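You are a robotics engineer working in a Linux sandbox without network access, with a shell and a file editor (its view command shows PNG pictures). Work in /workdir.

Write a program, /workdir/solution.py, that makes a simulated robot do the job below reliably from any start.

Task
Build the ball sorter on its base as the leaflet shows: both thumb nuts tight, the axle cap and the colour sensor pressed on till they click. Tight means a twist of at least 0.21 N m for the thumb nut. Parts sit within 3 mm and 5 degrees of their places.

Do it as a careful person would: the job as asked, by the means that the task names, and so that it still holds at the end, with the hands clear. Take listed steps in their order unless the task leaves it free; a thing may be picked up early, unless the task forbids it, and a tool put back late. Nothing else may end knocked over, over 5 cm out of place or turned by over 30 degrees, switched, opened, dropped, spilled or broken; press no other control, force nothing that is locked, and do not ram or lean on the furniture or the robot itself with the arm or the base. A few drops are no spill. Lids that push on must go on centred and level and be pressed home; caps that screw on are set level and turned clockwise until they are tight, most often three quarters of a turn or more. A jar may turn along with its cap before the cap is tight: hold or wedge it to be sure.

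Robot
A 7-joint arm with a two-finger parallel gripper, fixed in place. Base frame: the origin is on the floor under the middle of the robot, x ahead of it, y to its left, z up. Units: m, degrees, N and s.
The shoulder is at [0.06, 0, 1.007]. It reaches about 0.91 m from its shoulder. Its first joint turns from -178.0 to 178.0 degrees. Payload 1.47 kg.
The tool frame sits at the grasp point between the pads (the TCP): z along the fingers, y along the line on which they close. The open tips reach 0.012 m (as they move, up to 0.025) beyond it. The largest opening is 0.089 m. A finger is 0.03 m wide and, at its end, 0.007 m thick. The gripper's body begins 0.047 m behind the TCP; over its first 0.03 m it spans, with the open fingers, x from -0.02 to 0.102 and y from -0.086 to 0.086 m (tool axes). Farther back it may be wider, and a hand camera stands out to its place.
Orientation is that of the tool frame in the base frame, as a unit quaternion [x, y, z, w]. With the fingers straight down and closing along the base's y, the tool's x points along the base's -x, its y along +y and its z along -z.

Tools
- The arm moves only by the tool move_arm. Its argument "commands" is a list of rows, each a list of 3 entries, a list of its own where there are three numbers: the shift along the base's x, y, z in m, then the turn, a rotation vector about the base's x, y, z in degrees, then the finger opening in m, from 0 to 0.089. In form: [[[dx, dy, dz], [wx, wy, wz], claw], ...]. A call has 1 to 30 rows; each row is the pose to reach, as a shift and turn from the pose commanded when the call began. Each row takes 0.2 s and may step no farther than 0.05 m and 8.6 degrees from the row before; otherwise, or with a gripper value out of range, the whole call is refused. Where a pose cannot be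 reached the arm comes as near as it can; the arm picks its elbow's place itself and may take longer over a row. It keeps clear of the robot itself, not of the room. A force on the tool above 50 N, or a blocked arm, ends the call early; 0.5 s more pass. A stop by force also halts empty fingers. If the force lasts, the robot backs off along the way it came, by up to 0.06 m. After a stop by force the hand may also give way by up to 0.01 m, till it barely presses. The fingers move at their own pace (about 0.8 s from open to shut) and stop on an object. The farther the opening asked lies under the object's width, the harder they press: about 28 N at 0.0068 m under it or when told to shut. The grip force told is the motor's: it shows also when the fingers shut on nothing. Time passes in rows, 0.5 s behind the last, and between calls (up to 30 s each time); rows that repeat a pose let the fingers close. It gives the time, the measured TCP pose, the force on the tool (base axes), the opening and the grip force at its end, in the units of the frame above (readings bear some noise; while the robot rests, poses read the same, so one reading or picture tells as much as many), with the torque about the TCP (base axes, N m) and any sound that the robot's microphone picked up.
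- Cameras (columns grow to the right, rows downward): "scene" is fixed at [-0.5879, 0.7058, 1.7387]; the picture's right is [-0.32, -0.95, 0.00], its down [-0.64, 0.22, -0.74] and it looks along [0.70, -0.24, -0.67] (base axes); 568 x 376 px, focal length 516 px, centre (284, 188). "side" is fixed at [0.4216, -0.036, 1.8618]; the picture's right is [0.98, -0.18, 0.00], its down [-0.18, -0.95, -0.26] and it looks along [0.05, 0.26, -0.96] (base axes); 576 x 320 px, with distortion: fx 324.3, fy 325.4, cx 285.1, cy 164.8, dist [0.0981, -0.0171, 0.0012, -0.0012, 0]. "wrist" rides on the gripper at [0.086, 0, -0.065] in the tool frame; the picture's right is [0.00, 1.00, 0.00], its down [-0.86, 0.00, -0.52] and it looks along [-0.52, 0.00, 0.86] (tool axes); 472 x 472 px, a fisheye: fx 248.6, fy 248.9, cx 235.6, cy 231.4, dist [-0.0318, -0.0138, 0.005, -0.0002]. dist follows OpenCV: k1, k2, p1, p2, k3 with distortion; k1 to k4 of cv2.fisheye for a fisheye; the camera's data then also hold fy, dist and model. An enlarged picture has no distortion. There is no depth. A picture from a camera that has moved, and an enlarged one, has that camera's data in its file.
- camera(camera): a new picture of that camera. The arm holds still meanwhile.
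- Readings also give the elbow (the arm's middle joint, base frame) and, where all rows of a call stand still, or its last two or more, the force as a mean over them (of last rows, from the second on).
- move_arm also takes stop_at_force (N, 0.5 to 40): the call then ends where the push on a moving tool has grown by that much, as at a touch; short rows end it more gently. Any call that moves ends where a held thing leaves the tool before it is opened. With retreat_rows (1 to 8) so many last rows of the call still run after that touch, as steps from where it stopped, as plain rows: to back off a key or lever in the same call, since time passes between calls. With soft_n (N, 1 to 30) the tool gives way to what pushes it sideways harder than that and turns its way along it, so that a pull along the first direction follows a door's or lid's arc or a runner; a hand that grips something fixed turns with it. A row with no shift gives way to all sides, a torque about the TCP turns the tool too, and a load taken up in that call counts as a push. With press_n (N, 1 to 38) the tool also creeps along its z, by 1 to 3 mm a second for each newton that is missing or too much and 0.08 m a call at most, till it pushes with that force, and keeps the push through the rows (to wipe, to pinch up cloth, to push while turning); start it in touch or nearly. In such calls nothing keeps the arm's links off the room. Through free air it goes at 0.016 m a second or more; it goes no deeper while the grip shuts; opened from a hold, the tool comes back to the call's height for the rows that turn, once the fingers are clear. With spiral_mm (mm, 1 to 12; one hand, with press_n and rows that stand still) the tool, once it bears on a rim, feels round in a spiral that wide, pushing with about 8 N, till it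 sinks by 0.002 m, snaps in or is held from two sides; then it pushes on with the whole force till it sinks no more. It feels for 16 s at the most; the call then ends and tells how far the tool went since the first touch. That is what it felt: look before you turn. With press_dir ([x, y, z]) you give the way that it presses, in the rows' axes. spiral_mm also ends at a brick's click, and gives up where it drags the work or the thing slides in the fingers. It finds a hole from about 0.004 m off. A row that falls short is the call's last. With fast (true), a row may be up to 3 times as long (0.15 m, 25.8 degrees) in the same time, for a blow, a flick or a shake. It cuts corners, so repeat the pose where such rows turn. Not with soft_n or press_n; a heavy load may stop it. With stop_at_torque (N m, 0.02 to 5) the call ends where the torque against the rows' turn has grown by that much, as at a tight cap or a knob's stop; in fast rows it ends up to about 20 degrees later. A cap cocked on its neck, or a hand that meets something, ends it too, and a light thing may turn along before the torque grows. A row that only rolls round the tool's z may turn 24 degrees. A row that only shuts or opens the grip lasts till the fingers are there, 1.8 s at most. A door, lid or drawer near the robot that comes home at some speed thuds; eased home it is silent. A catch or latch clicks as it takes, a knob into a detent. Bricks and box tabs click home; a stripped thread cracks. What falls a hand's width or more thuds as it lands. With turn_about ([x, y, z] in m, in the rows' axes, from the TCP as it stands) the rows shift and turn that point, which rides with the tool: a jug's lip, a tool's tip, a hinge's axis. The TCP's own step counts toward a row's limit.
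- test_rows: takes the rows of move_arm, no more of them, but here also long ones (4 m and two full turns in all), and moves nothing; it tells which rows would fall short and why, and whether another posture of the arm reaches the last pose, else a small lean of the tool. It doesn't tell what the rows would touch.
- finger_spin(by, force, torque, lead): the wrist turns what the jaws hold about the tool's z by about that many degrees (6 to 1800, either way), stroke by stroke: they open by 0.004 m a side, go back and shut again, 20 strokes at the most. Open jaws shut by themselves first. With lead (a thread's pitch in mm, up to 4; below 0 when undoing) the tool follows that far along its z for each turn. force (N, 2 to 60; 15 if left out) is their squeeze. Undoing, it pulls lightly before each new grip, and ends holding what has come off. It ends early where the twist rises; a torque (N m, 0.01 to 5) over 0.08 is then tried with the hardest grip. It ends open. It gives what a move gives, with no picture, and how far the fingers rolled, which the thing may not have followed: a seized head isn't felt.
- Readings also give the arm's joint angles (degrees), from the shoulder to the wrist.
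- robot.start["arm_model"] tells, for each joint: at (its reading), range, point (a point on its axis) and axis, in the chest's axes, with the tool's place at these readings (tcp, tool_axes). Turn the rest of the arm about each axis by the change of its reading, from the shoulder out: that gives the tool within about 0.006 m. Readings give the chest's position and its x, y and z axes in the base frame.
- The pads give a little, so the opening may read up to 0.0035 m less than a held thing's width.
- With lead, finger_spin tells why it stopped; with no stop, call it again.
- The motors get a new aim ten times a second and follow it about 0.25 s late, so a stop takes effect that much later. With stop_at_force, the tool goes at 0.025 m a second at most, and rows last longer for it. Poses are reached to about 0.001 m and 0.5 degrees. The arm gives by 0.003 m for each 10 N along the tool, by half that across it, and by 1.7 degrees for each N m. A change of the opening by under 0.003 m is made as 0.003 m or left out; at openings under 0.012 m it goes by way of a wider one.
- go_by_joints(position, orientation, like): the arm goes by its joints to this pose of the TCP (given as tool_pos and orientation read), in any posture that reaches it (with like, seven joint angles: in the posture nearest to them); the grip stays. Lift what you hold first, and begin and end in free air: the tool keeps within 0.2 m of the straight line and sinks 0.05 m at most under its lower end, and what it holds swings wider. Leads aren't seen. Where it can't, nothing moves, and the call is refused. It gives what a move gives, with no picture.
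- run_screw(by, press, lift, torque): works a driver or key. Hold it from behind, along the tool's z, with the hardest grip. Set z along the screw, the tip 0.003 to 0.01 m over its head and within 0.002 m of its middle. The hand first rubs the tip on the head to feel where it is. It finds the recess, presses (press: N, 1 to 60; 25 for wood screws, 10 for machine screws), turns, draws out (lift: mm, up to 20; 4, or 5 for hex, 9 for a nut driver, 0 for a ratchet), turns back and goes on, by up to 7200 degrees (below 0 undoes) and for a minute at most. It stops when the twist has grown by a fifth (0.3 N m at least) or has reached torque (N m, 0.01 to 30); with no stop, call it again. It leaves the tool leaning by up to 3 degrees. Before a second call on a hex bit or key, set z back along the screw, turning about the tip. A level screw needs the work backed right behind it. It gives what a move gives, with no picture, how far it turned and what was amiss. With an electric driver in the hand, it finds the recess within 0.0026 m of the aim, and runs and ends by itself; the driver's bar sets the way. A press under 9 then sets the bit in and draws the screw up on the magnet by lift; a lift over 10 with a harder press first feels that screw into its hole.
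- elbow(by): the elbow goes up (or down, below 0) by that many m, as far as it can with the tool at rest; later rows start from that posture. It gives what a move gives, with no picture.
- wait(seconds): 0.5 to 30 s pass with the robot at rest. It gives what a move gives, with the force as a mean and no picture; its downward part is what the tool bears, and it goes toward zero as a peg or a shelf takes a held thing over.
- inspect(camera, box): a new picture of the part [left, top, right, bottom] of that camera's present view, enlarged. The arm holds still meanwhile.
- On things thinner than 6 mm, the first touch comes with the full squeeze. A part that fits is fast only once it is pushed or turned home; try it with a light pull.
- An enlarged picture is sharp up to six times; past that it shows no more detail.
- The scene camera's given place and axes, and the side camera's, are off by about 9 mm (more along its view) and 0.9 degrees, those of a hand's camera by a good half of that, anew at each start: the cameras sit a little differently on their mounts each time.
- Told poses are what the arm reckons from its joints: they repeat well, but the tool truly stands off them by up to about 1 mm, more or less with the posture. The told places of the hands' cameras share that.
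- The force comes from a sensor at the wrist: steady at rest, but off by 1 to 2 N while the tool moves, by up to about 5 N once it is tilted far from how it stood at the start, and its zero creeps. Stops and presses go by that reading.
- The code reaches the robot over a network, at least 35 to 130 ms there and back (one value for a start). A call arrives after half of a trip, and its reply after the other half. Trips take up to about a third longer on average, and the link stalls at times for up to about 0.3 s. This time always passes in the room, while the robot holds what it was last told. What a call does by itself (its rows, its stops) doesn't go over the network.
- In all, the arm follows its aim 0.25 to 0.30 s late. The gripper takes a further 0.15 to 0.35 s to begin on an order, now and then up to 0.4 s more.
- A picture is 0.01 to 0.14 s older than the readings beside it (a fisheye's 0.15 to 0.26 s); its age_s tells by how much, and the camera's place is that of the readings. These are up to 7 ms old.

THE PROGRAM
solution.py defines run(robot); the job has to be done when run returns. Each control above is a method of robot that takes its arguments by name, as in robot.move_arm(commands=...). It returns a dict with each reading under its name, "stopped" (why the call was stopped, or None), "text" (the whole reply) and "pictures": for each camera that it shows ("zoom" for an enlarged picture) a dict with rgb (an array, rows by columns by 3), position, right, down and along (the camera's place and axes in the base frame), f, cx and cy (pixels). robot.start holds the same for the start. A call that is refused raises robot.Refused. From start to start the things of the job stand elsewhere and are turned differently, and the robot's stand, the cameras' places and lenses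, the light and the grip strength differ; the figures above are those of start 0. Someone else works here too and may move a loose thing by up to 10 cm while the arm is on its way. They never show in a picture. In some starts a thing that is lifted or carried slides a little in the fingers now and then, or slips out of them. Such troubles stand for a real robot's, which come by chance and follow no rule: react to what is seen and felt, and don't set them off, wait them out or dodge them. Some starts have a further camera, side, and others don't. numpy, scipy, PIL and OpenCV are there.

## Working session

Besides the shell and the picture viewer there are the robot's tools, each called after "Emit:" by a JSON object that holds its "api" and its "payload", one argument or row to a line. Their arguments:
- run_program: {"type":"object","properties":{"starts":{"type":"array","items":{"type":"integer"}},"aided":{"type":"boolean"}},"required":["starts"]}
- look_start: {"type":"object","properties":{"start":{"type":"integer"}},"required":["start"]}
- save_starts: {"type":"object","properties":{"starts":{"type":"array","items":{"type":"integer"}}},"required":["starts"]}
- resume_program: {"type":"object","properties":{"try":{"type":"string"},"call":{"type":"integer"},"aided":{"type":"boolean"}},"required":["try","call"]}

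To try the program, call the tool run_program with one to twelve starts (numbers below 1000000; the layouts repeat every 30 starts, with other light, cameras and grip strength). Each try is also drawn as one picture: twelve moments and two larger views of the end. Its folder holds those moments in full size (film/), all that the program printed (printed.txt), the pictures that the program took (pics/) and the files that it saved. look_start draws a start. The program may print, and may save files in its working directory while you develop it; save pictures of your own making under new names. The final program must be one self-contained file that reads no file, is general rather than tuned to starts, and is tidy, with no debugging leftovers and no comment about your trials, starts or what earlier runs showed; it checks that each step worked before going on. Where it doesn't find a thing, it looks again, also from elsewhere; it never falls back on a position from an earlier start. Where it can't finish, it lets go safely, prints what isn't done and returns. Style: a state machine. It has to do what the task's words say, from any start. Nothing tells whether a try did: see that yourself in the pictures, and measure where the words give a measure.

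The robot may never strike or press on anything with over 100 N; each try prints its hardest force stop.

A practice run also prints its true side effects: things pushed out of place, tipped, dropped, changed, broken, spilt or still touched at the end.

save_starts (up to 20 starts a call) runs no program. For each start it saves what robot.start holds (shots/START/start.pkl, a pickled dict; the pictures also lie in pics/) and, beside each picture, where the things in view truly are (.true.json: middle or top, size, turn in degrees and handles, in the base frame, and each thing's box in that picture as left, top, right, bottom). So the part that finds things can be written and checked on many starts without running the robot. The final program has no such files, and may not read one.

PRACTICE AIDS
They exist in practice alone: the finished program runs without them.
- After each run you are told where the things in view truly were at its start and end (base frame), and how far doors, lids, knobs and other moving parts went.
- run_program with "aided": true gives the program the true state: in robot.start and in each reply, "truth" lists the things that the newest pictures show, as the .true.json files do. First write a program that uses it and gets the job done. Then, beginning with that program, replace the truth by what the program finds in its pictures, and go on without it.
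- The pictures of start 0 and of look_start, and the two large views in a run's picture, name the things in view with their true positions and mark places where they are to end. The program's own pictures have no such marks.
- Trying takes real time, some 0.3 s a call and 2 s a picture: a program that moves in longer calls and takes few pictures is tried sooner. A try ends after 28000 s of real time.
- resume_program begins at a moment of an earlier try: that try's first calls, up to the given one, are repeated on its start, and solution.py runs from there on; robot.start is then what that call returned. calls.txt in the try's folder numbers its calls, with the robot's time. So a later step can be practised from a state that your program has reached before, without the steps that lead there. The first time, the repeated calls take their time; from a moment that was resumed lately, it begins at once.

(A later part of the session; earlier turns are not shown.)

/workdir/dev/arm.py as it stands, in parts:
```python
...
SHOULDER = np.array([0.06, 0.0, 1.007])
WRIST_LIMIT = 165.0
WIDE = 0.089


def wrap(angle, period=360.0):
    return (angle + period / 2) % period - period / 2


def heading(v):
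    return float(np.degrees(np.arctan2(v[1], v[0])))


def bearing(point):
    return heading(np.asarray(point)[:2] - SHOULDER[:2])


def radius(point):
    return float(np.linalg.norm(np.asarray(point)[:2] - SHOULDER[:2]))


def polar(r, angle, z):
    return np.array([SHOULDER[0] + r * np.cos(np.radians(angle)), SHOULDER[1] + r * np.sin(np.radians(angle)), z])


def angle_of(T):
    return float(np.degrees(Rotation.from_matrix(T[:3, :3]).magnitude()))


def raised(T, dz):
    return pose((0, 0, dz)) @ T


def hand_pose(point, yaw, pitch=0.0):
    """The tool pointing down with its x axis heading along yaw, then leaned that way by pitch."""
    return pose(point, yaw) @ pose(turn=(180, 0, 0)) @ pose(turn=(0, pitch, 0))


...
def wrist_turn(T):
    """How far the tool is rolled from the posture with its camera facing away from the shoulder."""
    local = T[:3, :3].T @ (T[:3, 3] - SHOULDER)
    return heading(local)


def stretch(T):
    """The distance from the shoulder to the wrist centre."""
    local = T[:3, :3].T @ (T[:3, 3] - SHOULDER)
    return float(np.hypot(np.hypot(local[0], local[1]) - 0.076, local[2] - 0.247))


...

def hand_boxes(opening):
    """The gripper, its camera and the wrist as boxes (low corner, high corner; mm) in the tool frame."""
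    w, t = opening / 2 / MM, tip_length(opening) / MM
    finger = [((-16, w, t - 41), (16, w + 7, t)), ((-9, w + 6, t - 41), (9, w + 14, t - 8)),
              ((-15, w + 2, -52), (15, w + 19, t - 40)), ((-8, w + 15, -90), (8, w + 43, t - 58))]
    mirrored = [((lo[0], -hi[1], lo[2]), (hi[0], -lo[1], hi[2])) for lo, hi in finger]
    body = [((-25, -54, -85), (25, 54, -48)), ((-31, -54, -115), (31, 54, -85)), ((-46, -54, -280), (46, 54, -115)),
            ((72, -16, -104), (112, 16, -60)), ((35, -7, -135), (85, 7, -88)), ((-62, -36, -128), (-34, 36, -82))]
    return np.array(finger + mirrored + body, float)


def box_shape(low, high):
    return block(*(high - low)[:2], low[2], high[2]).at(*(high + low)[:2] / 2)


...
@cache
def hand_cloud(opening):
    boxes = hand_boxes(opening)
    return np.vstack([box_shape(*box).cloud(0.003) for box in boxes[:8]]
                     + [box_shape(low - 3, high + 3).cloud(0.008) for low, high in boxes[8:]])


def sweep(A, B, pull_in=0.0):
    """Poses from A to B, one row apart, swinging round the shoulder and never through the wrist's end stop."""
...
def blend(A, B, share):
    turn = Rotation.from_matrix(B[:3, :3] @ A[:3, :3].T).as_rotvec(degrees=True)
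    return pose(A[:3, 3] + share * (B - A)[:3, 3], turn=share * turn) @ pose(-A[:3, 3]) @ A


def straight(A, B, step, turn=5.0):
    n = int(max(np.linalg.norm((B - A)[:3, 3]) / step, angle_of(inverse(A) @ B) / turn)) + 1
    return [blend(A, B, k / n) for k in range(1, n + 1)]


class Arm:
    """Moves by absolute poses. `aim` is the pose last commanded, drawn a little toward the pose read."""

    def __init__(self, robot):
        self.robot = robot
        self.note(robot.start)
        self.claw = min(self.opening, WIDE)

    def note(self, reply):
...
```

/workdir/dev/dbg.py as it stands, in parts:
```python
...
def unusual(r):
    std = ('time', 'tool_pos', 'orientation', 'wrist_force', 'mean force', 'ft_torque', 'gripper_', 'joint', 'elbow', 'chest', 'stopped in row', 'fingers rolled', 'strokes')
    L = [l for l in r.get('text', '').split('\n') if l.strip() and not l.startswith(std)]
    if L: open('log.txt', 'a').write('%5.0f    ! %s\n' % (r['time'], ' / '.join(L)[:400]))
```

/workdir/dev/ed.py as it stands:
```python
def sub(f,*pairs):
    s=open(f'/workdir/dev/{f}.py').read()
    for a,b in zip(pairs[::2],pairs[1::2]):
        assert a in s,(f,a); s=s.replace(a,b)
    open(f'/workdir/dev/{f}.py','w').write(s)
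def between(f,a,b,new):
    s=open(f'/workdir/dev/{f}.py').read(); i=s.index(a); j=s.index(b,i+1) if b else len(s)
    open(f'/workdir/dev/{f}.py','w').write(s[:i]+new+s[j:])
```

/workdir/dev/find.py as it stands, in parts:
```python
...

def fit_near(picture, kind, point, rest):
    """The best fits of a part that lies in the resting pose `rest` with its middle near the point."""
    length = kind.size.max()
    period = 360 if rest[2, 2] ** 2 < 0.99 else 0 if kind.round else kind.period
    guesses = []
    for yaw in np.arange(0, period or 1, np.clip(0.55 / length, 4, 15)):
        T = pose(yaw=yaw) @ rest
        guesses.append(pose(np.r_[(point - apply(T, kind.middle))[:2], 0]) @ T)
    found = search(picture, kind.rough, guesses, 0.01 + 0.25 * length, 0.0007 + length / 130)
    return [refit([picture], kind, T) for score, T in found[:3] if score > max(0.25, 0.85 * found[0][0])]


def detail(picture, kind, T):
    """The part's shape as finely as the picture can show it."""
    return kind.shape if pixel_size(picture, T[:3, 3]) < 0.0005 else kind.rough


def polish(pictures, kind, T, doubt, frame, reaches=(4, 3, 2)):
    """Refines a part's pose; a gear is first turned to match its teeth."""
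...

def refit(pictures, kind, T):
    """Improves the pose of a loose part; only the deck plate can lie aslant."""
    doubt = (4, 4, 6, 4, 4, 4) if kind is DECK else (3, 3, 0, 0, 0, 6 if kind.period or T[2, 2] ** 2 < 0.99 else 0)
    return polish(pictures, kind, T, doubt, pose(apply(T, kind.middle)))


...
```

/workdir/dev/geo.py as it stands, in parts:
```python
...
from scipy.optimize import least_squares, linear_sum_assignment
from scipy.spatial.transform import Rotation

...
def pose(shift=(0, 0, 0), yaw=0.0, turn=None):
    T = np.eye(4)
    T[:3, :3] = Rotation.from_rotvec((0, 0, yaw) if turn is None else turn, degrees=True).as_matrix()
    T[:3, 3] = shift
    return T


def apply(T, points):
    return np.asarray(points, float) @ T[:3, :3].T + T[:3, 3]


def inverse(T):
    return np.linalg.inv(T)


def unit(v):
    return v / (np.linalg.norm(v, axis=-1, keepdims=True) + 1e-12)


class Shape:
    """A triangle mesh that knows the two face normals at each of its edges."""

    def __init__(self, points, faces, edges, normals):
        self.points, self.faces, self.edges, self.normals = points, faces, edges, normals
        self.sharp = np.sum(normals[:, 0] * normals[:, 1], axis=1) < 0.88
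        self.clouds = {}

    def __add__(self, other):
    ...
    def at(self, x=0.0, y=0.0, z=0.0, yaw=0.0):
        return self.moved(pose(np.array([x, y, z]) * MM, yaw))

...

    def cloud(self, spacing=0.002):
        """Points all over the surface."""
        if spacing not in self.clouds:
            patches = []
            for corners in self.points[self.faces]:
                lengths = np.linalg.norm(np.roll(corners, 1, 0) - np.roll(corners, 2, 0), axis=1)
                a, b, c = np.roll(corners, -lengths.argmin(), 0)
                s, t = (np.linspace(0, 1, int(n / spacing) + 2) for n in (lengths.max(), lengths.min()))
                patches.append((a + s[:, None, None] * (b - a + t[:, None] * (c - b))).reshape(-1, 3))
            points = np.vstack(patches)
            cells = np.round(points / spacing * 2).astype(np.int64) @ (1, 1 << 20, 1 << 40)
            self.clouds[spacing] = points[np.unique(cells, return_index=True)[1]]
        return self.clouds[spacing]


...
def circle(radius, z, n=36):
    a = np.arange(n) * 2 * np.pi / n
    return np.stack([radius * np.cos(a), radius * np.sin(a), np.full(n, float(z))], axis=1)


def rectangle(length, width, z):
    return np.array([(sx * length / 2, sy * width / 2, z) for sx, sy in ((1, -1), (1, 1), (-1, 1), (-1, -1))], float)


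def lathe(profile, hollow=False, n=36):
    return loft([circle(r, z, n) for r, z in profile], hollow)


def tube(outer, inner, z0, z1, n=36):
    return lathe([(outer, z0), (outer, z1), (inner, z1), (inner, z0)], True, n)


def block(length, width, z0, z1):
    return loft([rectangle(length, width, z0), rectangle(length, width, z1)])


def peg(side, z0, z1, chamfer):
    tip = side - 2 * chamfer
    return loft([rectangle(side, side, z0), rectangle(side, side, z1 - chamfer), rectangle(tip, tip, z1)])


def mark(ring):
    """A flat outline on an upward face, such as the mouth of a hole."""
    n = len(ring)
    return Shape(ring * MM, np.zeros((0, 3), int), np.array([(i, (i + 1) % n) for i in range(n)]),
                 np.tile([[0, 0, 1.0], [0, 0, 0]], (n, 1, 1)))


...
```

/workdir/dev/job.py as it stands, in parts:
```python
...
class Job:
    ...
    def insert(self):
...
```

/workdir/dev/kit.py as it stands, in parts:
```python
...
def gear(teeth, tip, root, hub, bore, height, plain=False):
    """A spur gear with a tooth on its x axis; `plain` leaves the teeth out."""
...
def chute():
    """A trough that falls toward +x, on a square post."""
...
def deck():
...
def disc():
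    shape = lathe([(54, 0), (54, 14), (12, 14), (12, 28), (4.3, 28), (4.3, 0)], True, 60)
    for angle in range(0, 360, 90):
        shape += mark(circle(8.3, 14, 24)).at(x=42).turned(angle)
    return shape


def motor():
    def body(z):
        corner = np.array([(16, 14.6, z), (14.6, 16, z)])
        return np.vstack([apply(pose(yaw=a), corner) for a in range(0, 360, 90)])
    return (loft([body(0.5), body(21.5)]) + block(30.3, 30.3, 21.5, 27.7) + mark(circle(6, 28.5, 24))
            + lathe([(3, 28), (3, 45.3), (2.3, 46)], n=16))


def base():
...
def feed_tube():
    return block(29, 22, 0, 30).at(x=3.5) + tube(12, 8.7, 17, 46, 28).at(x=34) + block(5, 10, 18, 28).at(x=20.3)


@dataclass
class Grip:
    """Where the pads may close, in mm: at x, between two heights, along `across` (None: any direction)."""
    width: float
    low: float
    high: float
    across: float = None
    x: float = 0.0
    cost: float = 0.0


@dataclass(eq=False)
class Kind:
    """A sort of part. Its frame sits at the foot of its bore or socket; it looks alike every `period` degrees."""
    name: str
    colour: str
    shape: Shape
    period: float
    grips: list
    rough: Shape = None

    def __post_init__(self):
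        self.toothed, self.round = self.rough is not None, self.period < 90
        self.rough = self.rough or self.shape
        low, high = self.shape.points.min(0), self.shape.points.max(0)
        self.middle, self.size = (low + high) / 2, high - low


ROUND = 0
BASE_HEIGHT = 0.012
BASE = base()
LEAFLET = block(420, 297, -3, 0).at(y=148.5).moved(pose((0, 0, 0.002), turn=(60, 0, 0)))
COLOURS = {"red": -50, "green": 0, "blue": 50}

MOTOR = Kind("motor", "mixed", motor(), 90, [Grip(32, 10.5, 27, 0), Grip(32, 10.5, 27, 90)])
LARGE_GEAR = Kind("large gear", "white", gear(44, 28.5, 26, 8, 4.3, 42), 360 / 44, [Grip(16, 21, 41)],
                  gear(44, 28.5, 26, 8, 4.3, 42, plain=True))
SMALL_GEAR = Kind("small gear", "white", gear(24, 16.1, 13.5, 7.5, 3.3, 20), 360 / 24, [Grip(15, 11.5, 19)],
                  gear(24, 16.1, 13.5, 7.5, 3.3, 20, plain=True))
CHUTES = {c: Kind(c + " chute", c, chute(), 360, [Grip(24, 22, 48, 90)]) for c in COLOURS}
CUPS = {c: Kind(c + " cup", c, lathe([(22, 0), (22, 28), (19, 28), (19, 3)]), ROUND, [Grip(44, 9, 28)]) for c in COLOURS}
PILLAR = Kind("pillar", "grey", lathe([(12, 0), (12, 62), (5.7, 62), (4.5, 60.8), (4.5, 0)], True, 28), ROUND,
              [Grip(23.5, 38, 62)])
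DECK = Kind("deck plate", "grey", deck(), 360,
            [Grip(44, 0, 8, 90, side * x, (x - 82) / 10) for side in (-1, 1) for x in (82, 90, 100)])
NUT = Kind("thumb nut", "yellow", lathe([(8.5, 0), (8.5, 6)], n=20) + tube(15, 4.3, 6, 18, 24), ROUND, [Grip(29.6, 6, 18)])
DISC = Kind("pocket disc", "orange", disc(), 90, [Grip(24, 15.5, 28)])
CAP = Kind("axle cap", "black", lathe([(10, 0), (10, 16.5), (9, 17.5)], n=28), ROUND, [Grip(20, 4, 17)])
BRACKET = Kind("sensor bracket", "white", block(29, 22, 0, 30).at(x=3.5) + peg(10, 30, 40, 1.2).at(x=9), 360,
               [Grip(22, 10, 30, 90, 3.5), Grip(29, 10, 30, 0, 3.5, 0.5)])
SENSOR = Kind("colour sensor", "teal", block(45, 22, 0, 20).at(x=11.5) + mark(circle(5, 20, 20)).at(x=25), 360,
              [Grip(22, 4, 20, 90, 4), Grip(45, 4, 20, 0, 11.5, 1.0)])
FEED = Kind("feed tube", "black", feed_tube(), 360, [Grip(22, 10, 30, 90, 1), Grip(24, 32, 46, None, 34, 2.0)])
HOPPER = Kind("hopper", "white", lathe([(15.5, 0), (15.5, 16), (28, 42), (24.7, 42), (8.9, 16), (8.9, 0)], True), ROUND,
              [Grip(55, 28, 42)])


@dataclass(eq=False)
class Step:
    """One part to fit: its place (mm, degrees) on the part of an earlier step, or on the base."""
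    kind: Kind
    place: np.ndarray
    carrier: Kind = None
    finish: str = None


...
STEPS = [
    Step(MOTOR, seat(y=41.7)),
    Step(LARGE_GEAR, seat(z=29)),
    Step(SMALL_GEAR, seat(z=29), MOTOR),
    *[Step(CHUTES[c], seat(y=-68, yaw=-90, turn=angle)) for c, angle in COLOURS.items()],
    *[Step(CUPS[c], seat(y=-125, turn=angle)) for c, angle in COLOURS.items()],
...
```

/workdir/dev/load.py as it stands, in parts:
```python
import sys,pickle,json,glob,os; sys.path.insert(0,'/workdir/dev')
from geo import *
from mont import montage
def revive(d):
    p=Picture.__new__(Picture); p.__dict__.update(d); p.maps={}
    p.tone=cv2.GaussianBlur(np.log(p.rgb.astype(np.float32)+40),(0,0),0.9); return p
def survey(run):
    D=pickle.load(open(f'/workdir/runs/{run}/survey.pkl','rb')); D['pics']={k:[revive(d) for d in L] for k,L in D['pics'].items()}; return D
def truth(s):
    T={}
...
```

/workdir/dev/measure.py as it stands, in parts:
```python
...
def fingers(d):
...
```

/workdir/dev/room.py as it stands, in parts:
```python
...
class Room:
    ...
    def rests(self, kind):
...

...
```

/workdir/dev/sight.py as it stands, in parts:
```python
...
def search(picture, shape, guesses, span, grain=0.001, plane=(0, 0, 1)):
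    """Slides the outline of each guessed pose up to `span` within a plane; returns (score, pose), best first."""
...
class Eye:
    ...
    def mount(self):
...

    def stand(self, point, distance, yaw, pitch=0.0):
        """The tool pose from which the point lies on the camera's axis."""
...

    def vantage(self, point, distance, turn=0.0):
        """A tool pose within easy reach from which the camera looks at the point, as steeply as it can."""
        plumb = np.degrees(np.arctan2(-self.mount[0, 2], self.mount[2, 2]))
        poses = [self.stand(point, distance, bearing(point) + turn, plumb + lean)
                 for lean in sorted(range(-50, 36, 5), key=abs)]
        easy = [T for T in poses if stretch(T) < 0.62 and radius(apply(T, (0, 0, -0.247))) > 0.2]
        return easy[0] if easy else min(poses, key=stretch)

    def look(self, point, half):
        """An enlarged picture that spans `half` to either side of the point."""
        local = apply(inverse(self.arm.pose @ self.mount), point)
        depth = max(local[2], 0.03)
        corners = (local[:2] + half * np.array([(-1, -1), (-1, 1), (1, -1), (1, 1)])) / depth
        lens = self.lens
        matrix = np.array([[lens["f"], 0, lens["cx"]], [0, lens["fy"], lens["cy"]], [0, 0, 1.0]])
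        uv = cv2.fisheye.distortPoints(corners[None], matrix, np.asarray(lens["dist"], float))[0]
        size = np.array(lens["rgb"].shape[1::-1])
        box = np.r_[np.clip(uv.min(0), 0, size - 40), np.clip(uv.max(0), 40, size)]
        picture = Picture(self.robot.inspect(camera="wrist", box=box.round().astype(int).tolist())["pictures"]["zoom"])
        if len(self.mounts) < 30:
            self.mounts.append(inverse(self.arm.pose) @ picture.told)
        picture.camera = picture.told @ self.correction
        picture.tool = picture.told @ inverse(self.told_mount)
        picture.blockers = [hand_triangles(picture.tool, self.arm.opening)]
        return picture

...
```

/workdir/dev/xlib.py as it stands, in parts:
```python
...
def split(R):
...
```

View /workdir/tmp/a.png

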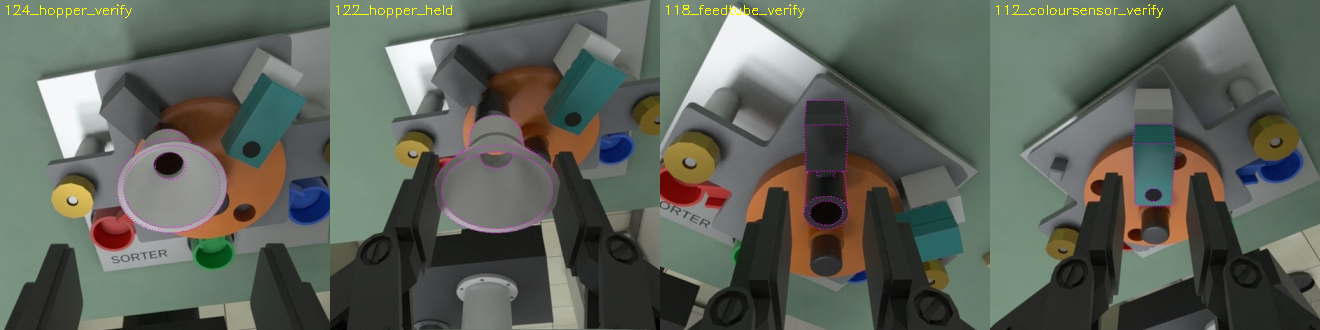

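```bash
cd /workdir && python3 - <<'E'
import json,glob,sys,numpy as np
sys.path.insert(0,'dev')
from arm import *
for n in range(30):
    th={}
    for f in glob.glob(f'shots/{n}/pics/*.true.json'):
        for t in json.load(open(f))['things']: th[(t['name'],tuple(t['centre']))]=t
    d=[t for t in th.values() if t['name']=='deck plate']
    tl=[(t['name'],t['tilt']) for t in th.values() if t['tilt'] and t['name']!='deck plate']
    far=max((radius(t['centre']),t['name']) for t in th.values()); near=min((radius(t['centre']),t['name']) for t in th.values())
    if not d: print(n,'none'); continue
    d=d[0]; T=pose(d['centre'],d['yaw'])@pose((0,-0.01,0))
    ears=[apply(T,(s*0.082,0,0)) for s in (-1,1)]
    print(n,'r %.2f'%radius(d['centre']),'axis-radial %.0f'%wrap(d['yaw']-bearing(d['centre']),180),'tilt',d['tilt'],d['foot_top_z'],'ears',[round(radius(e),3) for e in ears],'far %.2f %s near %.2f'%(far+near[:1]),tl)
E
```

```text
0 r 0.71 axis-radial -50 tilt 0 [0.754, 0.777] ears [0.648, 0.754] far 0.71 deck plate near 0.31 []
1 r 0.67 axis-radial -35 tilt 0 [0.754, 0.777] ears [0.602, 0.738] far 0.73 pillar near 0.26 []
2 r 0.81 axis-radial -51 tilt 0 [0.754, 0.777] ears [0.754, 0.859] far 0.82 hopper near 0.40 []
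3 r 0.81 axis-radial -48 tilt 0 [0.754, 0.777] ears [0.754, 0.864] far 0.81 deck plate near 0.40 []
4 r 0.76 axis-radial -45 tilt 0 [0.754, 0.777] ears [0.829, 0.714] far 0.76 deck plate near 0.36 []
5 r 0.74 axis-radial -56 tilt 0 [0.754, 0.777] ears [0.69, 0.782] far 0.74 deck plate near 0.30 []
6 r 0.54 axis-radial 22 tilt 7 [0.739, 0.791] ears [0.466, 0.616] far 0.73 hopper near 0.32 []
7 r 0.87 axis-radial -4 tilt 6 [0.74, 0.787] ears [0.79, 0.954] far 0.87 deck plate near 0.41 []
8 r 0.62 axis-radial 28 tilt 0 [0.754, 0.777] ears [0.689, 0.543] far 0.74 pillar near 0.32 []
9 r 0.83 axis-radial -0 tilt 0 [0.74, 0.763] ears [0.917, 0.753] far 0.83 deck plate near 0.41 []
10 r 0.63 axis-radial 17 tilt 6 [0.745, 0.783] ears [0.708, 0.551] far 0.83 pillar near 0.38 []
11 r 0.81 axis-radial -56 tilt 0 [0.754, 0.777] ears [0.762, 0.855] far 0.81 deck plate near 0.36 []
12 r 0.70 axis-radial -57 tilt 0 [0.754, 0.777] ears [0.646, 0.736] far 0.75 hopper near 0.34 []
13 r 0.68 axis-radial 40 tilt 0 [0.754, 0.777] ears [0.623, 0.747] far 0.68 deck plate near 0.30 []
14 r 0.70 axis-radial 49 tilt 8 [0.739, 0.786] ears [0.656, 0.762] far 0.78 pocket disc near 0.24 []
15 r 0.81 axis-radial -53 tilt 0 [0.754, 0.777] ears [0.756, 0.855] far 0.81 deck plate near 0.36 []
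16 r 0.71 axis-radial -70 tilt 0 [0.754, 0.777] ears [0.681, 0.738] far 0.77 catch cup near 0.36 []
17 r 0.84 axis-radial 21 tilt 6 [0.74, 0.787] ears [0.771, 0.924] far 0.84 deck plate near 0.34 []
18 r 0.65 axis-radial -56 tilt 0 [0.754, 0.777] ears [0.598, 0.691] far 0.74 catch cup near 0.26 []
19 r 0.78 axis-radial -66 tilt 0 [0.754, 0.777] ears [0.74, 0.806] far 0.78 deck plate near 0.34 []
20 r 0.72 axis-radial -67 tilt 0 [0.754, 0.777] ears [0.68, 0.744] far 0.77 hopper near 0.45 []
21 r 0.72 axis-radial -47 tilt 0 [0.754, 0.777] ears [0.66, 0.772] far 0.75 sensor bracket near 0.39 []
22 r 0.80 axis-radial 26 tilt 7 [0.737, 0.789] ears [0.728, 0.874] far 0.80 deck plate near 0.39 []
23 r 0.80 axis-radial -35 tilt 0 [0.754, 0.777] ears [0.873, 0.74] far 0.81 sensor bracket near 0.36 []
24 r 0.78 axis-radial 31 tilt 6 [0.739, 0.79] ears [0.721, 0.86] far 0.78 deck plate near 0.36 []
25 r 0.81 axis-radial 14 tilt 6 [0.739, 0.789] ears [0.738, 0.896] far 0.81 deck plate near 0.36 []
26 r 0.79 axis-radial 83 tilt 6 [0.737, 0.786] ears [0.799, 0.818] far 0.79 deck plate near 0.24 []
27 r 0.71 axis-radial -34 tilt 0 [0.754, 0.777] ears [0.64, 0.777] far 0.77 feed tube near 0.26 []
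28 r 0.85 axis-radial 26 tilt 9 [0.739, 0.789] ears [0.779, 0.926] far 0.85 deck plate near 0.30 []
29 r 0.72 axis-radial -46 tilt 0 [0.754, 0.777] ears [0.654, 0.768] far 0.72 deck plate near 0.27 []
```

```bash
cd /workdir && cat tmp/p1.py; ls runs/014_start26 | head -20; python3 - <<'E'
import json,glob,sys,numpy as np
sys.path.insert(0,'dev')
from arm import *
for f in glob.glob(f'shots/26/pics/*.true.json'):
    for t in json.load(open(f))['things']:
        if t['name']=='deck plate':
            print(t); T=pose(t['centre'],t['yaw'])@pose((0,-0.01,0)); print([radius(apply(T,(s*0.0436,0.0623,0))) for s in (-1,1)])
E
```

```text
import sys,time; sys.path.insert(0,'dev')
from load import *
from plan import *
for run in sys.argv[1:]:
    D=survey(run); B=D['base']; room=Room(B,Palette(D['pics']['cal'],B)); P=D['pics']['survey']; t=time.time()
    fp=D['pics']['find'][0]; f=search(fp,LEAFLET,[B@pose((x,.22,-.01),y) for y in range(-10,11,2) for x in (-.1,0,.1)],.07,.002); room.leaflet=refine(P+[fp],LEAFLET,f[0][1],(10,10,0,0,0,2))
    room.observe(P); room.trace_stand(P); L=room.loose(); tr=truth(int(run.split('start')[1]))
    print(run,len(L),len(room.spots),'t %.1f'%(time.time()-t),'min %.2f'%min(s.score for s in L),len(room.stand),[s.kind.name for s in L if s.kind not in(NUT,CAP,SENSOR) and min(np.linalg.norm(t['centre']-s.middle) for t in tr)>.004])
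    o=[]; t=time.time()
    for st in STEPS:
        part=[s for s in room.loose() if s.kind is st.kind][0]; oth=room.relief(part)
        G=grasps(part,room.place(st),room.relief(),oth)
        if G:
            g=G[0]; goal=placings(st.kind,room.place(st),g.held,g.width,oth)[0][1]
            o.append('%s %.1f/%d'%(st.kind.name[:5],g.cost,np.degrees(np.arccos(min(1,-g.tool[2,2])))))
        else: o.append('%s NONE(%d)'%(st.kind.name,len(grasps(part,None,room.relief(),oth)))); goal=room.place(st)
        room.forget(part); room.fitted[st]=goal
    print('  ',', '.join(o),'t %.1f'%(time.time()-t))
calls.txt
film
film.png
pics
printed.txt
solution.py
survey.pkl
{'name': 'deck plate', 'centre': [0.608, -0.575, 0.762], 'size': [0.232, 0.144, 0.023], 'yaw': 37.0, 'tilt': 6, 'foot_top_z': [0.737, 0.786], 'box': [83, 304, 163, 365]}
[0.738272664332792, 0.7490147331242449]
{'name': 'deck plate', 'centre': [0.608, -0.575, 0.762], 'size': [0.232, 0.144, 0.023], 'yaw': 37.0, 'tilt': 6, 'foot_top_z': [0.737, 0.786], 'box': [395, 84, 464, 147]}
[0.738272664332792, 0.7490147331242449]
{'name': 'deck plate', 'centre': [0.608, -0.575, 0.762], 'size': [0.232, 0.144, 0.023], 'yaw': 37.0, 'tilt': 6, 'foot_top_z': [0.737, 0.786], 'box': [333, 77, 411, 109]}
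[0.738272664332792, 0.7490147331242449]
```

```bash
cd /workdir && cp -r dev tmp/dev_v1 && cat > tmp/e2.py <<'E'
import sys; sys.path.insert(0,'dev')
from ed import *
sub('geo','from scipy.spatial.transform','from scipy.spatial import ConvexHull\nfrom scipy.spatial.transform',
'''def mark(ring):
    """A flat outline on an upward face, such as the mouth of a hole."""''','''def mark(ring, facing=1.0):
    """A flat outline, such as the mouth of a hole, on a face that looks up (1) or down (-1)."""''',
'[[0, 0, 1.0], [0, 0, 0]]','[[0, 0, facing], [0, 0, 0]]',
'''class Shape:''','''def wrap(angle, period=360.0):
    return (angle + period / 2) % period - period / 2


def heading(v):
    return float(np.degrees(np.arctan2(v[1], v[0])))


def slant(cosine):
    return float(np.degrees(np.arccos(np.clip(cosine, -1, 1))))


def angle_of(T):
    return slant((np.trace(T) - 2) / 2)


def raised(T, dz):
    return pose((0, 0, dz)) @ T


def about(frame, move):
    """The move, given along the axes of a frame, as seen from outside that frame."""
    return frame @ move @ inverse(frame)


class Shape:''',
'''    def cloud(self''','''    def footings(self):
        """The directions that can point down while the shape lies still."""
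        corners = self.points[self.faces]
        volumes = np.linalg.det(corners)
        centre = volumes @ corners.sum(axis=1) / 4 / volumes.sum()
        normals, offsets = np.split(ConvexHull(self.points).equations, [3], axis=1)
        feet = centre - normals * (normals @ centre[:, None] + offsets)
        return normals[(normals @ feet.T + offsets).max(axis=0) < 0.00002]

    def cloud(self''')
between('arm','def wrap(','def bearing','')
between('arm','def angle_of','def hand_pose','')
between('arm','def stretch','def hand_boxes','''def posture(T):
    """With the elbow straight up: the wrist's distance from the shoulder, and its twist, bend and roll."""
    axis, tcp = T[:3, 2], T[:3, 3] - SHOULDER
    forearm = unit(tcp * (1, 1, 0))
    for _ in range(3):
        offset = unit(forearm - (forearm @ axis) * axis)
        wrist = tcp - HAND_LENGTH * axis - WRIST_OFFSET * offset
        distance, out = np.linalg.norm(wrist), unit(wrist * (1, 1, 0))
        corner = slant((distance ** 2 + FOREARM ** 2 - UPPER_ARM ** 2) / (2 * distance * FOREARM))
        dip = np.radians(corner + FOREARM_KINK) - np.arcsin(wrist[2] / distance)
        forearm = np.cos(dip) * out - (0, 0, np.sin(dip))
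    twist = heading((-axis @ (np.sin(dip) * out + (0, 0, np.cos(dip))), axis @ (-out[1], out[0], 0)))
    return distance, twist, slant(forearm @ axis), heading(offset @ T[:3, :3])


def stretch(T):
    return posture(T)[0]


def reachable(T):
    distance, twist, bend, roll = posture(T)
    return 0.16 < distance < 0.638 and abs(twist) < 100 and bend > 12 and max(abs(roll), abs(wrist_turn(T))) < WRIST_LIMIT


''')
sub('arm','WRIST_LIMIT = 165.0\n','UPPER_ARM, FOREARM, FOREARM_KINK = 0.2977, 0.3512, 12.7\nWRIST_OFFSET, HAND_LENGTH, WRIST_LIMIT = 0.076, 0.247, 165.0\n')
E
python3 tmp/e2.py && python3 - <<'E'
import sys,time; sys.path.insert(0,'dev')
from arm import *
from kit import *
def P(p,q):
    T=pose(p); T[:3,:3]=Rotation.from_quat(q).as_matrix(); return T
for p,q,j in [([0.5146,-0.12,0.8765],[0.989,-0.13,0.074,0.007],[1.2, 36.3, -0.8]),([0.5679,-0.1558,0.8874],[0.953,-0.302,0.001,-0.002],[4.9,54,14.6]),([0.5148,-0.2179,0.8505],[0.999,-0.048,0.005,0.003],[3.2,45.6,-22.3]),([0.4559,-0.0795,1.045],[0,1,0,0],[37.7,89.5,135.3])]:
    print(np.round(posture(P(p,q)),2),j)
t=time.time()
for _ in range(1000): reachable(hand_pose((.5,0,.77),0,10))
print(time.time()-t)
for r in (.25,.3,.4,.5,.6,.7,.8):
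    print(r,'z.76',[p for p in range(-40,61,10) if reachable(hand_pose((.06+r,0,.77),0,p))],'z1.0',[p for p in range(-40,61,10) if reachable(hand_pose((.06+r,0,1.0),0,p))],'side',[p for p in range(-40,61,10) if reachable(hand_pose((.06+r,0,.77),90,p))])
for k in dict.fromkeys(s.kind for s in STEPS):
    F=k.rough.footings(); print(k.name,len(F),sorted({(round(slant(-n[2])),0 if k.round else round(heading(n))) for n in F}))
E
```

```text
[ 0.37  0.5  36.3   0.25] [1.2, 36.3, -0.8]
[  0.47   0.28  53.8  -17.87] [4.9, 54, 14.6]
[ 0.43 -0.13 45.64 19.98] [3.2, 45.6, -22.3]
[   0.43    0.     75.38 -168.65] [37.7, 89.5, 135.3]
0.15713739395141602
0.25 z.76 [-40, -30, -20, -10, 0] z1.0 [-40, -30, -20, -10, 0, 10, 20, 30] side [-40, -30, -20, -10, 0, 10, 20, 30, 40, 50]
0.3 z.76 [-40, -30, -20, -10, 0] z1.0 [-40, -30, -20, -10, 0, 10, 20, 30] side [-40, -30, -20, -10, 0, 10, 20, 30, 40, 50, 60]
0.4 z.76 [-40, -30, -20, -10, 0] z1.0 [-40, -30, -20, -10, 0, 10, 20, 30, 40] side [-40, -30, -20, -10, 0, 10, 20, 30, 40, 50, 60]
0.5 z.76 [-40, -30, -20, -10, 0, 10] z1.0 [-30, -20, -10, 0, 10, 20, 30] side [-40, -30, -20, -10, 0, 10, 20, 30, 40, 50, 60]
0.6 z.76 [-20, -10, 0, 10] z1.0 [-10, 0, 10, 20, 30] side [-40, -30, -20, -10, 0, 10, 20, 30, 40, 50, 60]
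0.7 z.76 [0, 10, 20] z1.0 [10, 20, 30, 40] side [-30, -20, -10, 0, 10, 20, 30]
0.8 z.76 [30] z1.0 [30, 40] side []
motor 36 [(0, 0), (90, -135), (90, -90), (90, -45), (90, 0), (90, 45), (90, 90), (90, 135), (90, 180), (180, -180)]
large gear 188 [(0, 0), (90, 0), (122, 0), (180, 0)]
small gear 188 [(0, 0), (90, 0), (129, 0), (180, 0)]
red chute 16 [(0, -180), (53, 0), (64, -180), (90, -90), (90, 90), (167, 0)]
green chute 16 [(0, -180), (53, 0), (64, -180), (90, -90), (90, 90), (167, 0)]
blue chute 16 [(0, -180), (53, 0), (64, -180), (90, -90), (90, 90), (167, 0)]
red cup 140 [(0, 0), (90, 0), (180, 0)]
green cup 140 [(0, 0), (90, 0), (180, 0)]
blue cup 140 [(0, 0), (90, 0), (180, 0)]
pillar 108 [(0, 0), (90, 0), (180, 0)]
deck plate 20 [(0, -180), (90, -90), (90, 0), (90, 42), (90, 90), (90, 138), (90, 180), (173, -90)]
thumb nut 132 [(0, 0), (42, 0), (43, 0), (90, 0), (180, 0)]
pocket disc 236 [(0, 0), (90, -177), (90, -171), (90, -165), (90, -159), (90, -153), (90, -147), (90, -141), (90, -135), (90, -129), (90, -123), (90, -117), (90, -111), (90, -105), (90, -99), (90, -93), (90, -87), (90, -81), (90, -75), (90, -69), (90, -63), (90, -57), (90, -51), (90, -45), (90, -39), (90, -33), (90, -27), (90, -21), (90, -15), (90, -9), (90, -3), (90, 3), (90, 9), (90, 15), (90, 21), (90, 27), (90, 33), (90, 39), (90, 45), (90, 51), (90, 57), (90, 63), (90, 69), (90, 75), (90, 81), (90, 87), (90, 93), (90, 99), (90, 105), (90, 111), (90, 117), (90, 123), (90, 129), (90, 135), (90, 141), (90, 147), (90, 153), (90, 159), (90, 165), (90, 171), (90, 177), (180, 180)]
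axle cap 108 [(0, 0), (90, 0), (180, 0)]
sensor bracket 12 [(0, -180), (90, -180), (90, -90), (90, 0), (90, 90), (148, -180)]
colour sensor 12 [(0, -180), (90, -90), (90, 0), (90, 90), (90, 180), (180, 0)]
feed tube 12 [(0, -180), (31, 0), (90, -180), (90, -91), (90, 91), (143, -122), (143, 122), (154, -180)]
hopper 140 [(0, 0), (73, 0), (180, 0)]
```

```bash
cd /workdir && cat > tmp/e3.py <<'E'
import sys; sys.path.insert(0,'dev')
from ed import *
between('arm','def wrist_turn','def hand_boxes','''def wrist_turn(T):
    """How far the tool is rolled from the posture with its camera facing away from the shoulder."""
    return heading((T[:3, 3] - SHOULDER) @ T[:3, :3])


def wrist_centre(T):
    turn = np.radians(wrist_turn(T))
    return apply(T, (-WRIST_OFFSET * np.cos(turn), -WRIST_OFFSET * np.sin(turn), -HAND_LENGTH))


def stretch(T):
    return float(np.linalg.norm(wrist_centre(T) - SHOULDER))


def wrist_bend(T):
    """How far the hand is bent down from the forearm's line; near zero the wrist is apt to flip over."""
    line, distance = unit(wrist_centre(T) - SHOULDER), stretch(T)
    corner = slant((distance ** 2 + FOREARM ** 2 - UPPER_ARM ** 2) / (2 * distance * FOREARM))
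    return slant(line @ T[:3, 2]) - corner - FOREARM_KINK


def reachable(T):
    return 0.16 < stretch(T) < 0.638 and abs(wrist_turn(T)) < WRIST_LIMIT


def easy(T):
    return reachable(T) and stretch(T) < 0.625 and wrist_bend(T) > 12 and radius(wrist_centre(T)) > 0.15


''')
E
python3 tmp/e3.py && python3 - <<'E'
import sys,time; sys.path.insert(0,'dev')
from arm import *
def P(p,q):
    T=pose(p); T[:3,:3]=Rotation.from_quat(q).as_matrix(); return T
for p,q,j in [([0.5146,-0.12,0.8765],[0.989,-0.13,0.074,0.007],[1.2, 36.3, -0.8]),([0.5679,-0.1558,0.8874],[0.953,-0.302,0.001,-0.002],[4.9,54,14.6]),([0.5148,-0.2179,0.8505],[0.999,-0.048,0.005,0.003],[3.2,45.6,-22.3])]:
    print(wrist_bend(P(p,q)),j)
for r in (.25,.3,.4,.5,.6,.7,.8):
    print(r,'z.76',[round(wrist_bend(hand_pose((.06+r,0,.77),0,p))) for p in range(0,41,10)],'z1.0',[round(wrist_bend(hand_pose((.06+r,0,1.0),0,p))) for p in range(0,41,10)],'side',[round(wrist_bend(hand_pose((.06+r,0,.77),90,p))) for p in range(0,61,20)])
E
```

```text
36.29755676268918 [1.2, 36.3, -0.8]
53.798866478397954 [4.9, 54, 14.6]
45.64390617612712 [3.2, 45.6, -22.3]
0.25 z.76 [23, 8, -11, -44, -43] z1.0 [77, 71, 65, 60, 57] side [23, 27, 37, 50]
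0.3 z.76 [23, 7, -12, -37, -67] z1.0 [72, 64, 55, 46, 38] side [23, 26, 36, 49]
0.4 z.76 [27, 11, -6, -26, -48] z1.0 [68, 56, 44, 31, 16] side [27, 30, 38, 50]
0.5 z.76 [35, 19, 2, -16, -35] z1.0 [69, 55, 41, 26, 10] side [35, 37, 44, 55]
0.6 z.76 [46, 29, 11, -6, -23] z1.0 [77, 60, 44, 28, 11] side [46, 48, 55, 65]
0.7 z.76 [64, 43, 24, 6, -11] z1.0 [98, 73, 53, 35, 17] side [64, 66, 76, 88]
0.8 z.76 [78, 67, 49, 24, 6] z1.0 [96, 85, 74, 51, 29] side [78, 79, 82, 87]
```

```bash
cd /workdir && cat > tmp/e4.py <<'E'
import sys; sys.path.insert(0,'dev')
from ed import *
# ---------------- kit
between('kit','@dataclass\nclass Grip','ROUND = 0','''@dataclass
class Grip:
    """Where the pads may close, in mm: over (x, y), between two heights, along `across` (None: any direction)."""
    width: float
    low: float
    high: float
    across: float = None
    x: float = 0.0
    y: float = 0.0
    cost: float = 0.0


@dataclass(eq=False)
class Kind:
    """A sort of part. Its frame sits at the foot of its bore or socket; it looks alike every `period` degrees.

    The `spare` grips serve only to move it about on the table. `rough` is a gear's shape without the teeth.
    """
    name: str
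    colour: str
    shape: Shape
    period: float
    grips: list
    spare: list = ()
    rough: Shape = None

    def __post_init__(self):
        self.toothed, self.round = self.rough is not None, self.period < 90
        self.rough = self.rough or self.shape
        low, high = self.shape.points.min(0), self.shape.points.max(0)
        self.middle, self.size = (low + high) / 2, high - low
        self.footings = self.rough.footings()
        self.rests = []
        for down in sorted(self.footings, key=lambda down: down[2]):
            side = 0 if self.round or down[2] ** 2 > 0.999 else (heading(down) + 1) % self.period - 1
            rest = pose(turn=(0, slant(-down[2]), 0)) @ pose(yaw=-side)
            heights = apply(rest, self.shape.points)[:, 2]
            if np.ptp(heights) < 0.07 and all(slant(rest[2, :3] @ other[2, :3]) > 8 for other in self.rests):
                self.rests.append(raised(rest, -heights.min()))


''')
between('kit','MOTOR = Kind','@dataclass(eq=False)\nclass Step','''MOTOR = Kind("motor", "mixed", motor(), 90, [Grip(32, 10.5, 27, 0), Grip(32, 10.5, 27, 90)])
LARGE_GEAR = Kind("large gear", "white", gear(44, 28.5, 26, 8, 4.3, 42), 360 / 44, [Grip(16, 21, 41)], [Grip(56.5, 0, 10)],
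                  gear(44, 28.5, 26, 8, 4.3, 42, plain=True))
SMALL_GEAR = Kind("small gear", "white", gear(24, 16.1, 13.5, 7.5, 3.3, 20), 360 / 24, [Grip(15, 11.5, 19)],
                  [Grip(31.5, 0, 10)], gear(24, 16.1, 13.5, 7.5, 3.3, 20, plain=True))
CHUTES = {c: Kind(c + " chute", c, chute(), 360, [Grip(24, 22, 48, 90)], [Grip(24, 1, 22, 0), Grip(67, 34, 52, 0, cost=3)])
          for c in COLOURS}
CUPS = {c: Kind(c + " cup", c, lathe([(22, 0), (22, 28), (19, 28), (19, 3)]), ROUND, [Grip(44, 9, 28)], [Grip(44, 1, 28)])
        for c in COLOURS}
PILLAR = Kind("pillar", "grey", lathe([(12, 0), (12, 62), (5.7, 62), (4.5, 60.8), (4.5, 0)], True, 28), ROUND,
              [Grip(23.5, 38, 62)], [Grip(23.5, 22, 50)])
DECK = Kind("deck plate", "grey", deck(), 360,
            [Grip(44, 0, 8, 90, side * x, cost=(x - 82) / 10) for side in (-1, 1) for x in (82, 90, 100)],
            [Grip(10, 9, 22, 35 * side + turn, -43.6 * side, 62.3, 3 - turn / 30) for side in (-1, 1) for turn in (0, 90)])
NUT = Kind("thumb nut", "yellow", lathe([(8.5, 0), (8.5, 6)], n=20) + tube(15, 4.3, 6, 18, 24), ROUND, [Grip(29.6, 6, 18)])
DISC = Kind("pocket disc", "orange", disc(), 90, [Grip(24, 15.5, 28)])
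CAP = Kind("axle cap", "black", lathe([(10, 0), (10, 16.5), (9, 17.5)], n=28) + mark(circle(4.4, 0, 20), -1), ROUND,
           [Grip(20, 4, 17)], [Grip(20, 1, 17)])
BRACKET = Kind("sensor bracket", "white", block(29, 22, 0, 30).at(x=3.5) + peg(10, 30, 40, 1.2).at(x=9) + SOCKET, 360,
               [Grip(22, 10, 30, 90, 3.5), Grip(29, 10, 30, 0, 3.5, cost=0.5)])
SENSOR = Kind("colour sensor", "teal", block(45, 22, 0, 20).at(x=11.5) + mark(circle(5, 20, 20)).at(x=25) + SOCKET, 360,
              [Grip(22, 4, 20, 90, 4), Grip(45, 4, 20, 0, 11.5, cost=1.0)], [Grip(22, 1, 20, 90, 11.5), Grip(45, 1, 20, 0, 11.5)])
FEED = Kind("feed tube", "black", feed_tube() + SOCKET, 360, [Grip(22, 10, 30, 90, 1), Grip(24, 32, 46, None, 34, cost=2.0)],
            [Grip(57, 17, 30, 0, 17.5)])
HOPPER = Kind("hopper", "white", lathe([(15.5, 0), (15.5, 16), (28, 42), (24.7, 42), (8.9, 16), (12.3, 13), (12.3, 0)], True),
              ROUND, [Grip(55, 28, 42)], [Grip(31, 1, 15)])


''')
sub('kit','COLOURS = {','SOCKET = mark(rectangle(12.8, 12.8, 0), -1)\nCOLOURS = {',
'''    """One part to fit: its place (mm, degrees) on the part of an earlier step, or on the base."""''',
'''    """One part to fit: its place (mm, degrees) on the part of an earlier step or on the base, and what secures it."""''')
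# ---------------- arm
between('arm','class Arm:',None,'''class Dropped(Exception):
    """The held part has left the fingers."""


class Arm:
    """Moves by absolute poses. `aim` is the pose last commanded, drawn a little toward the pose read."""

    def __init__(self, robot):
        self.robot = robot
        self.load, self.heard = None, ""
        self.note(robot.start)
        self.claw = min(self.opening, WIDE)

    def note(self, reply):
        """Takes in the readings of a reply and returns why the call was stopped, or None."""
        self.reply = reply  #D
        unusual(reply)  #D
        self.pose = self.aim = pose(reply["tool_pos"])
        self.pose[:3, :3] = Rotation.from_quat(reply["orientation"]).as_matrix()
        self.opening, self.joints = reply["gripper_width"], reply["joint angles"]
        self.heard += str(reply.get("heard", ""))
        if self.load and (self.opening < self.load - 0.006 or "left the tool" in (reply["stopped"] or "")):
            self.load = None
            raise Dropped
        return reply["stopped"]

    def follow(self, poses, **options):
        """Runs through the poses; returns why it did not get to the last one, or None."""
        poses = [T for A, B in zip([self.aim] + poses, poses) for T in straight(A, B, 0.045, 8.0)]
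        while poses:
            chunk, poses = poses[:30], poses[30:]
            if poses:
                chunk, poses = chunk[:-1] + chunk[-2:-1], chunk[-1:] + poses
            rows = [[(T - self.aim)[:3, 3].tolist(),
                     Rotation.from_matrix(T[:3, :3] @ self.aim[:3, :3].T).as_rotvec(degrees=True).tolist(), self.claw]
                    for T in chunk]
            stopped = self.note(self.robot.move_arm(commands=rows, **options))
            if stopped or "press_n" in options:
                return stopped
            miss = inverse(chunk[-1]) @ self.pose
            if np.linalg.norm(miss[:3, 3]) > 0.008 or angle_of(miss) > 3:
                return "fell short"
            if np.linalg.norm(miss[:3, 3]) < 0.003:
                self.aim = blend(chunk[-1], self.pose, 0.25)
        return None

    def line(self, T, step=0.02, **options):
        return self.follow(straight(self.aim, T, step) + [T], **options)

    def rise(self, height, step=0.02):
        return self.line(raised(self.aim, height), step)

    def press(self, force, poses=None, **options):
        return self.follow(poses or [self.aim] * 8, press_n=force, press_dir=[0, 0, -1], **options)

    def grip(self, opening):
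        self.load, self.claw = None, float(np.clip(opening, 0, WIDE))
        return self.follow([self.aim] * 2)

    def tangled(self):
        return abs(self.joints[2]) > 55 or abs(self.joints[4]) > 110

    def unwind(self):
        """Rises into free air and takes the plain posture, elbow up and wrist in mid range."""
        angle = bearing(self.pose[:3, 3])
        if self.pose[2, 3] < 0.94:
            self.rise(0.95 - self.pose[2, 3], 0.03)
        high = self.pose.copy()
        high[:3, 3] = polar(0.42, angle, 1.12)
        self.line(high, 0.035)
        goal = hand_pose(high[:3, 3], angle)
        try:
            self.note(self.robot.go_by_joints(position=goal[:3, 3].tolist(),
                                              orientation=Rotation.from_matrix(goal[:3, :3]).as_quat().tolist(),
                                              like=[angle, -10, 0, 105, 0, 85, 0]))
        except self.robot.Refused:
            self.follow(sweep(self.pose, goal))
''')
sub('arm','''        return np.vstack([box_shape(*box).cloud(0.003)''' if False else 'def hand_cloud(opening):\n    boxes = hand_boxes(opening)','def hand_cloud(opening):\n    boxes = hand_boxes(opening)')
# ---------------- sight
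between('sight','    def vantage','    def look','''    def vantage(self, point, distance, turn=0.0, slope=0.0):
        """A tool pose within easy reach from which the camera looks at the point, about `slope` off the plumb line."""
        plumb = np.degrees(np.arctan2(-self.mount[0, 2], self.mount[2, 2]))
        poses = [self.stand(point, distance, bearing(point) + turn, plumb - slope + lean)
                 for lean in sorted(range(-50, 36, 5), key=abs)]
        return next((T for T in poses if easy(T)), min(poses, key=stretch))

''')
# ---------------- find
between('find','def refit',None,'''def refit(pictures, kind, T, free=False):
    """Improves the pose of a loose part; unless it is `free`, it keeps its height and its slant."""
    doubt = (4, 4, 6, 4, 4, 4) if free else (3, 3, 0, 0, 0, 6 if kind.period or T[2, 2] ** 2 < 0.99 else 0)
    return polish(pictures, kind, T, doubt, pose(apply(T, kind.middle)))


def nudge(picture, kind, T, span=0.004):
    """Finds a part that should lie within `span` of T."""
    found = search(picture, kind.rough, [T], span, 0.0005)
    return refit([picture], kind, found[0][1]) if found else T
''')
between('find','def fit_near','def detail','''def turnings(kind, rest, point):
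    """The part in the resting pose `rest` with its middle over the point, in every heading that looks different."""
    period = 360 if rest[2, 2] ** 2 < 0.99 else 0 if kind.round else kind.period
    turned = [pose(yaw=yaw) @ rest for yaw in np.arange(0, period or 1, np.clip(0.55 / kind.size.max(), 4, 15))]
    return [pose(np.r_[(point - apply(T, kind.middle))[:2], 0]) @ T for T in turned]


def fit_near(picture, kind, point, rest):
    """The best fits of a part that lies in the resting pose `rest` with its middle near the point."""
    length = kind.size.max()
    found = search(picture, kind.rough, turnings(kind, rest, point), 0.01 + 0.25 * length, 0.0007 + length / 130)
    return [refit([picture], kind, T, kind is DECK) for score, T in found[:3] if score > max(0.25, 0.85 * found[0][0])]


''')
E
python3 tmp/e4.py && python3 - <<'E'
import sys,time; sys.path.insert(0,'dev')
from kit import *
for k in dict.fromkeys(s.kind for s in STEPS):
    print(k.name,[(round(slant(r[2,2])),round(heading(-r[2,:3])),round(r[2,3]*1000)) for r in k.rests])
E
```

```text
motor [(0, -180, 0), (90, 45, 22), (90, 0, 16), (180, 0, 46)]
large gear [(0, -180, 0), (90, 0, 28), (122, 0, 29), (180, 0, 42)]
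small gear [(0, -180, 0), (90, 0, 16), (129, 0, 19), (180, 0, 20)]
red chute [(0, -180, 0), (64, 180, 11), (90, -90, 12), (90, 90, 12), (167, 0, 48)]
green chute [(0, -180, 0), (64, 180, 11), (90, -90, 12), (90, 90, 12), (167, 0, 48)]
blue chute [(0, -180, 0), (64, 180, 11), (90, -90, 12), (90, 90, 12), (167, 0, 48)]
red cup [(0, -180, 0), (90, 0, 22), (180, 0, 28)]
green cup [(0, -180, 0), (90, 0, 22), (180, 0, 28)]
blue cup [(0, -180, 0), (90, 0, 22), (180, 0, 28)]
pillar [(0, -180, 0), (90, 0, 12), (180, 0, 62)]
deck plate [(0, -180, 0), (173, -90, 16)]
thumb nut [(0, -180, 0), (42, 0, 6), (90, 0, 15), (180, 0, 18)]
pocket disc [(0, -180, 0), (180, 0, 28)]
axle cap [(0, -180, 0), (90, 0, 10), (180, 0, 18)]
sensor bracket [(0, -180, 0), (90, -90, 11), (90, 0, 18), (90, 180, 11), (90, 90, 11), (148, 180, 31)]
colour sensor [(0, -180, 0), (90, 0, 34), (90, -90, 11), (90, 90, 11), (90, 180, 11), (180, 0, 20)]
feed tube [(0, -180, 0), (31, 0, 9), (90, 180, 11), (90, 91, 11), (90, -91, 11), (143, 122, 33), (143, -122, 33), (154, 180, 32)]
hopper [(0, -180, 0), (73, 0, 15), (180, 0, 42)]
```

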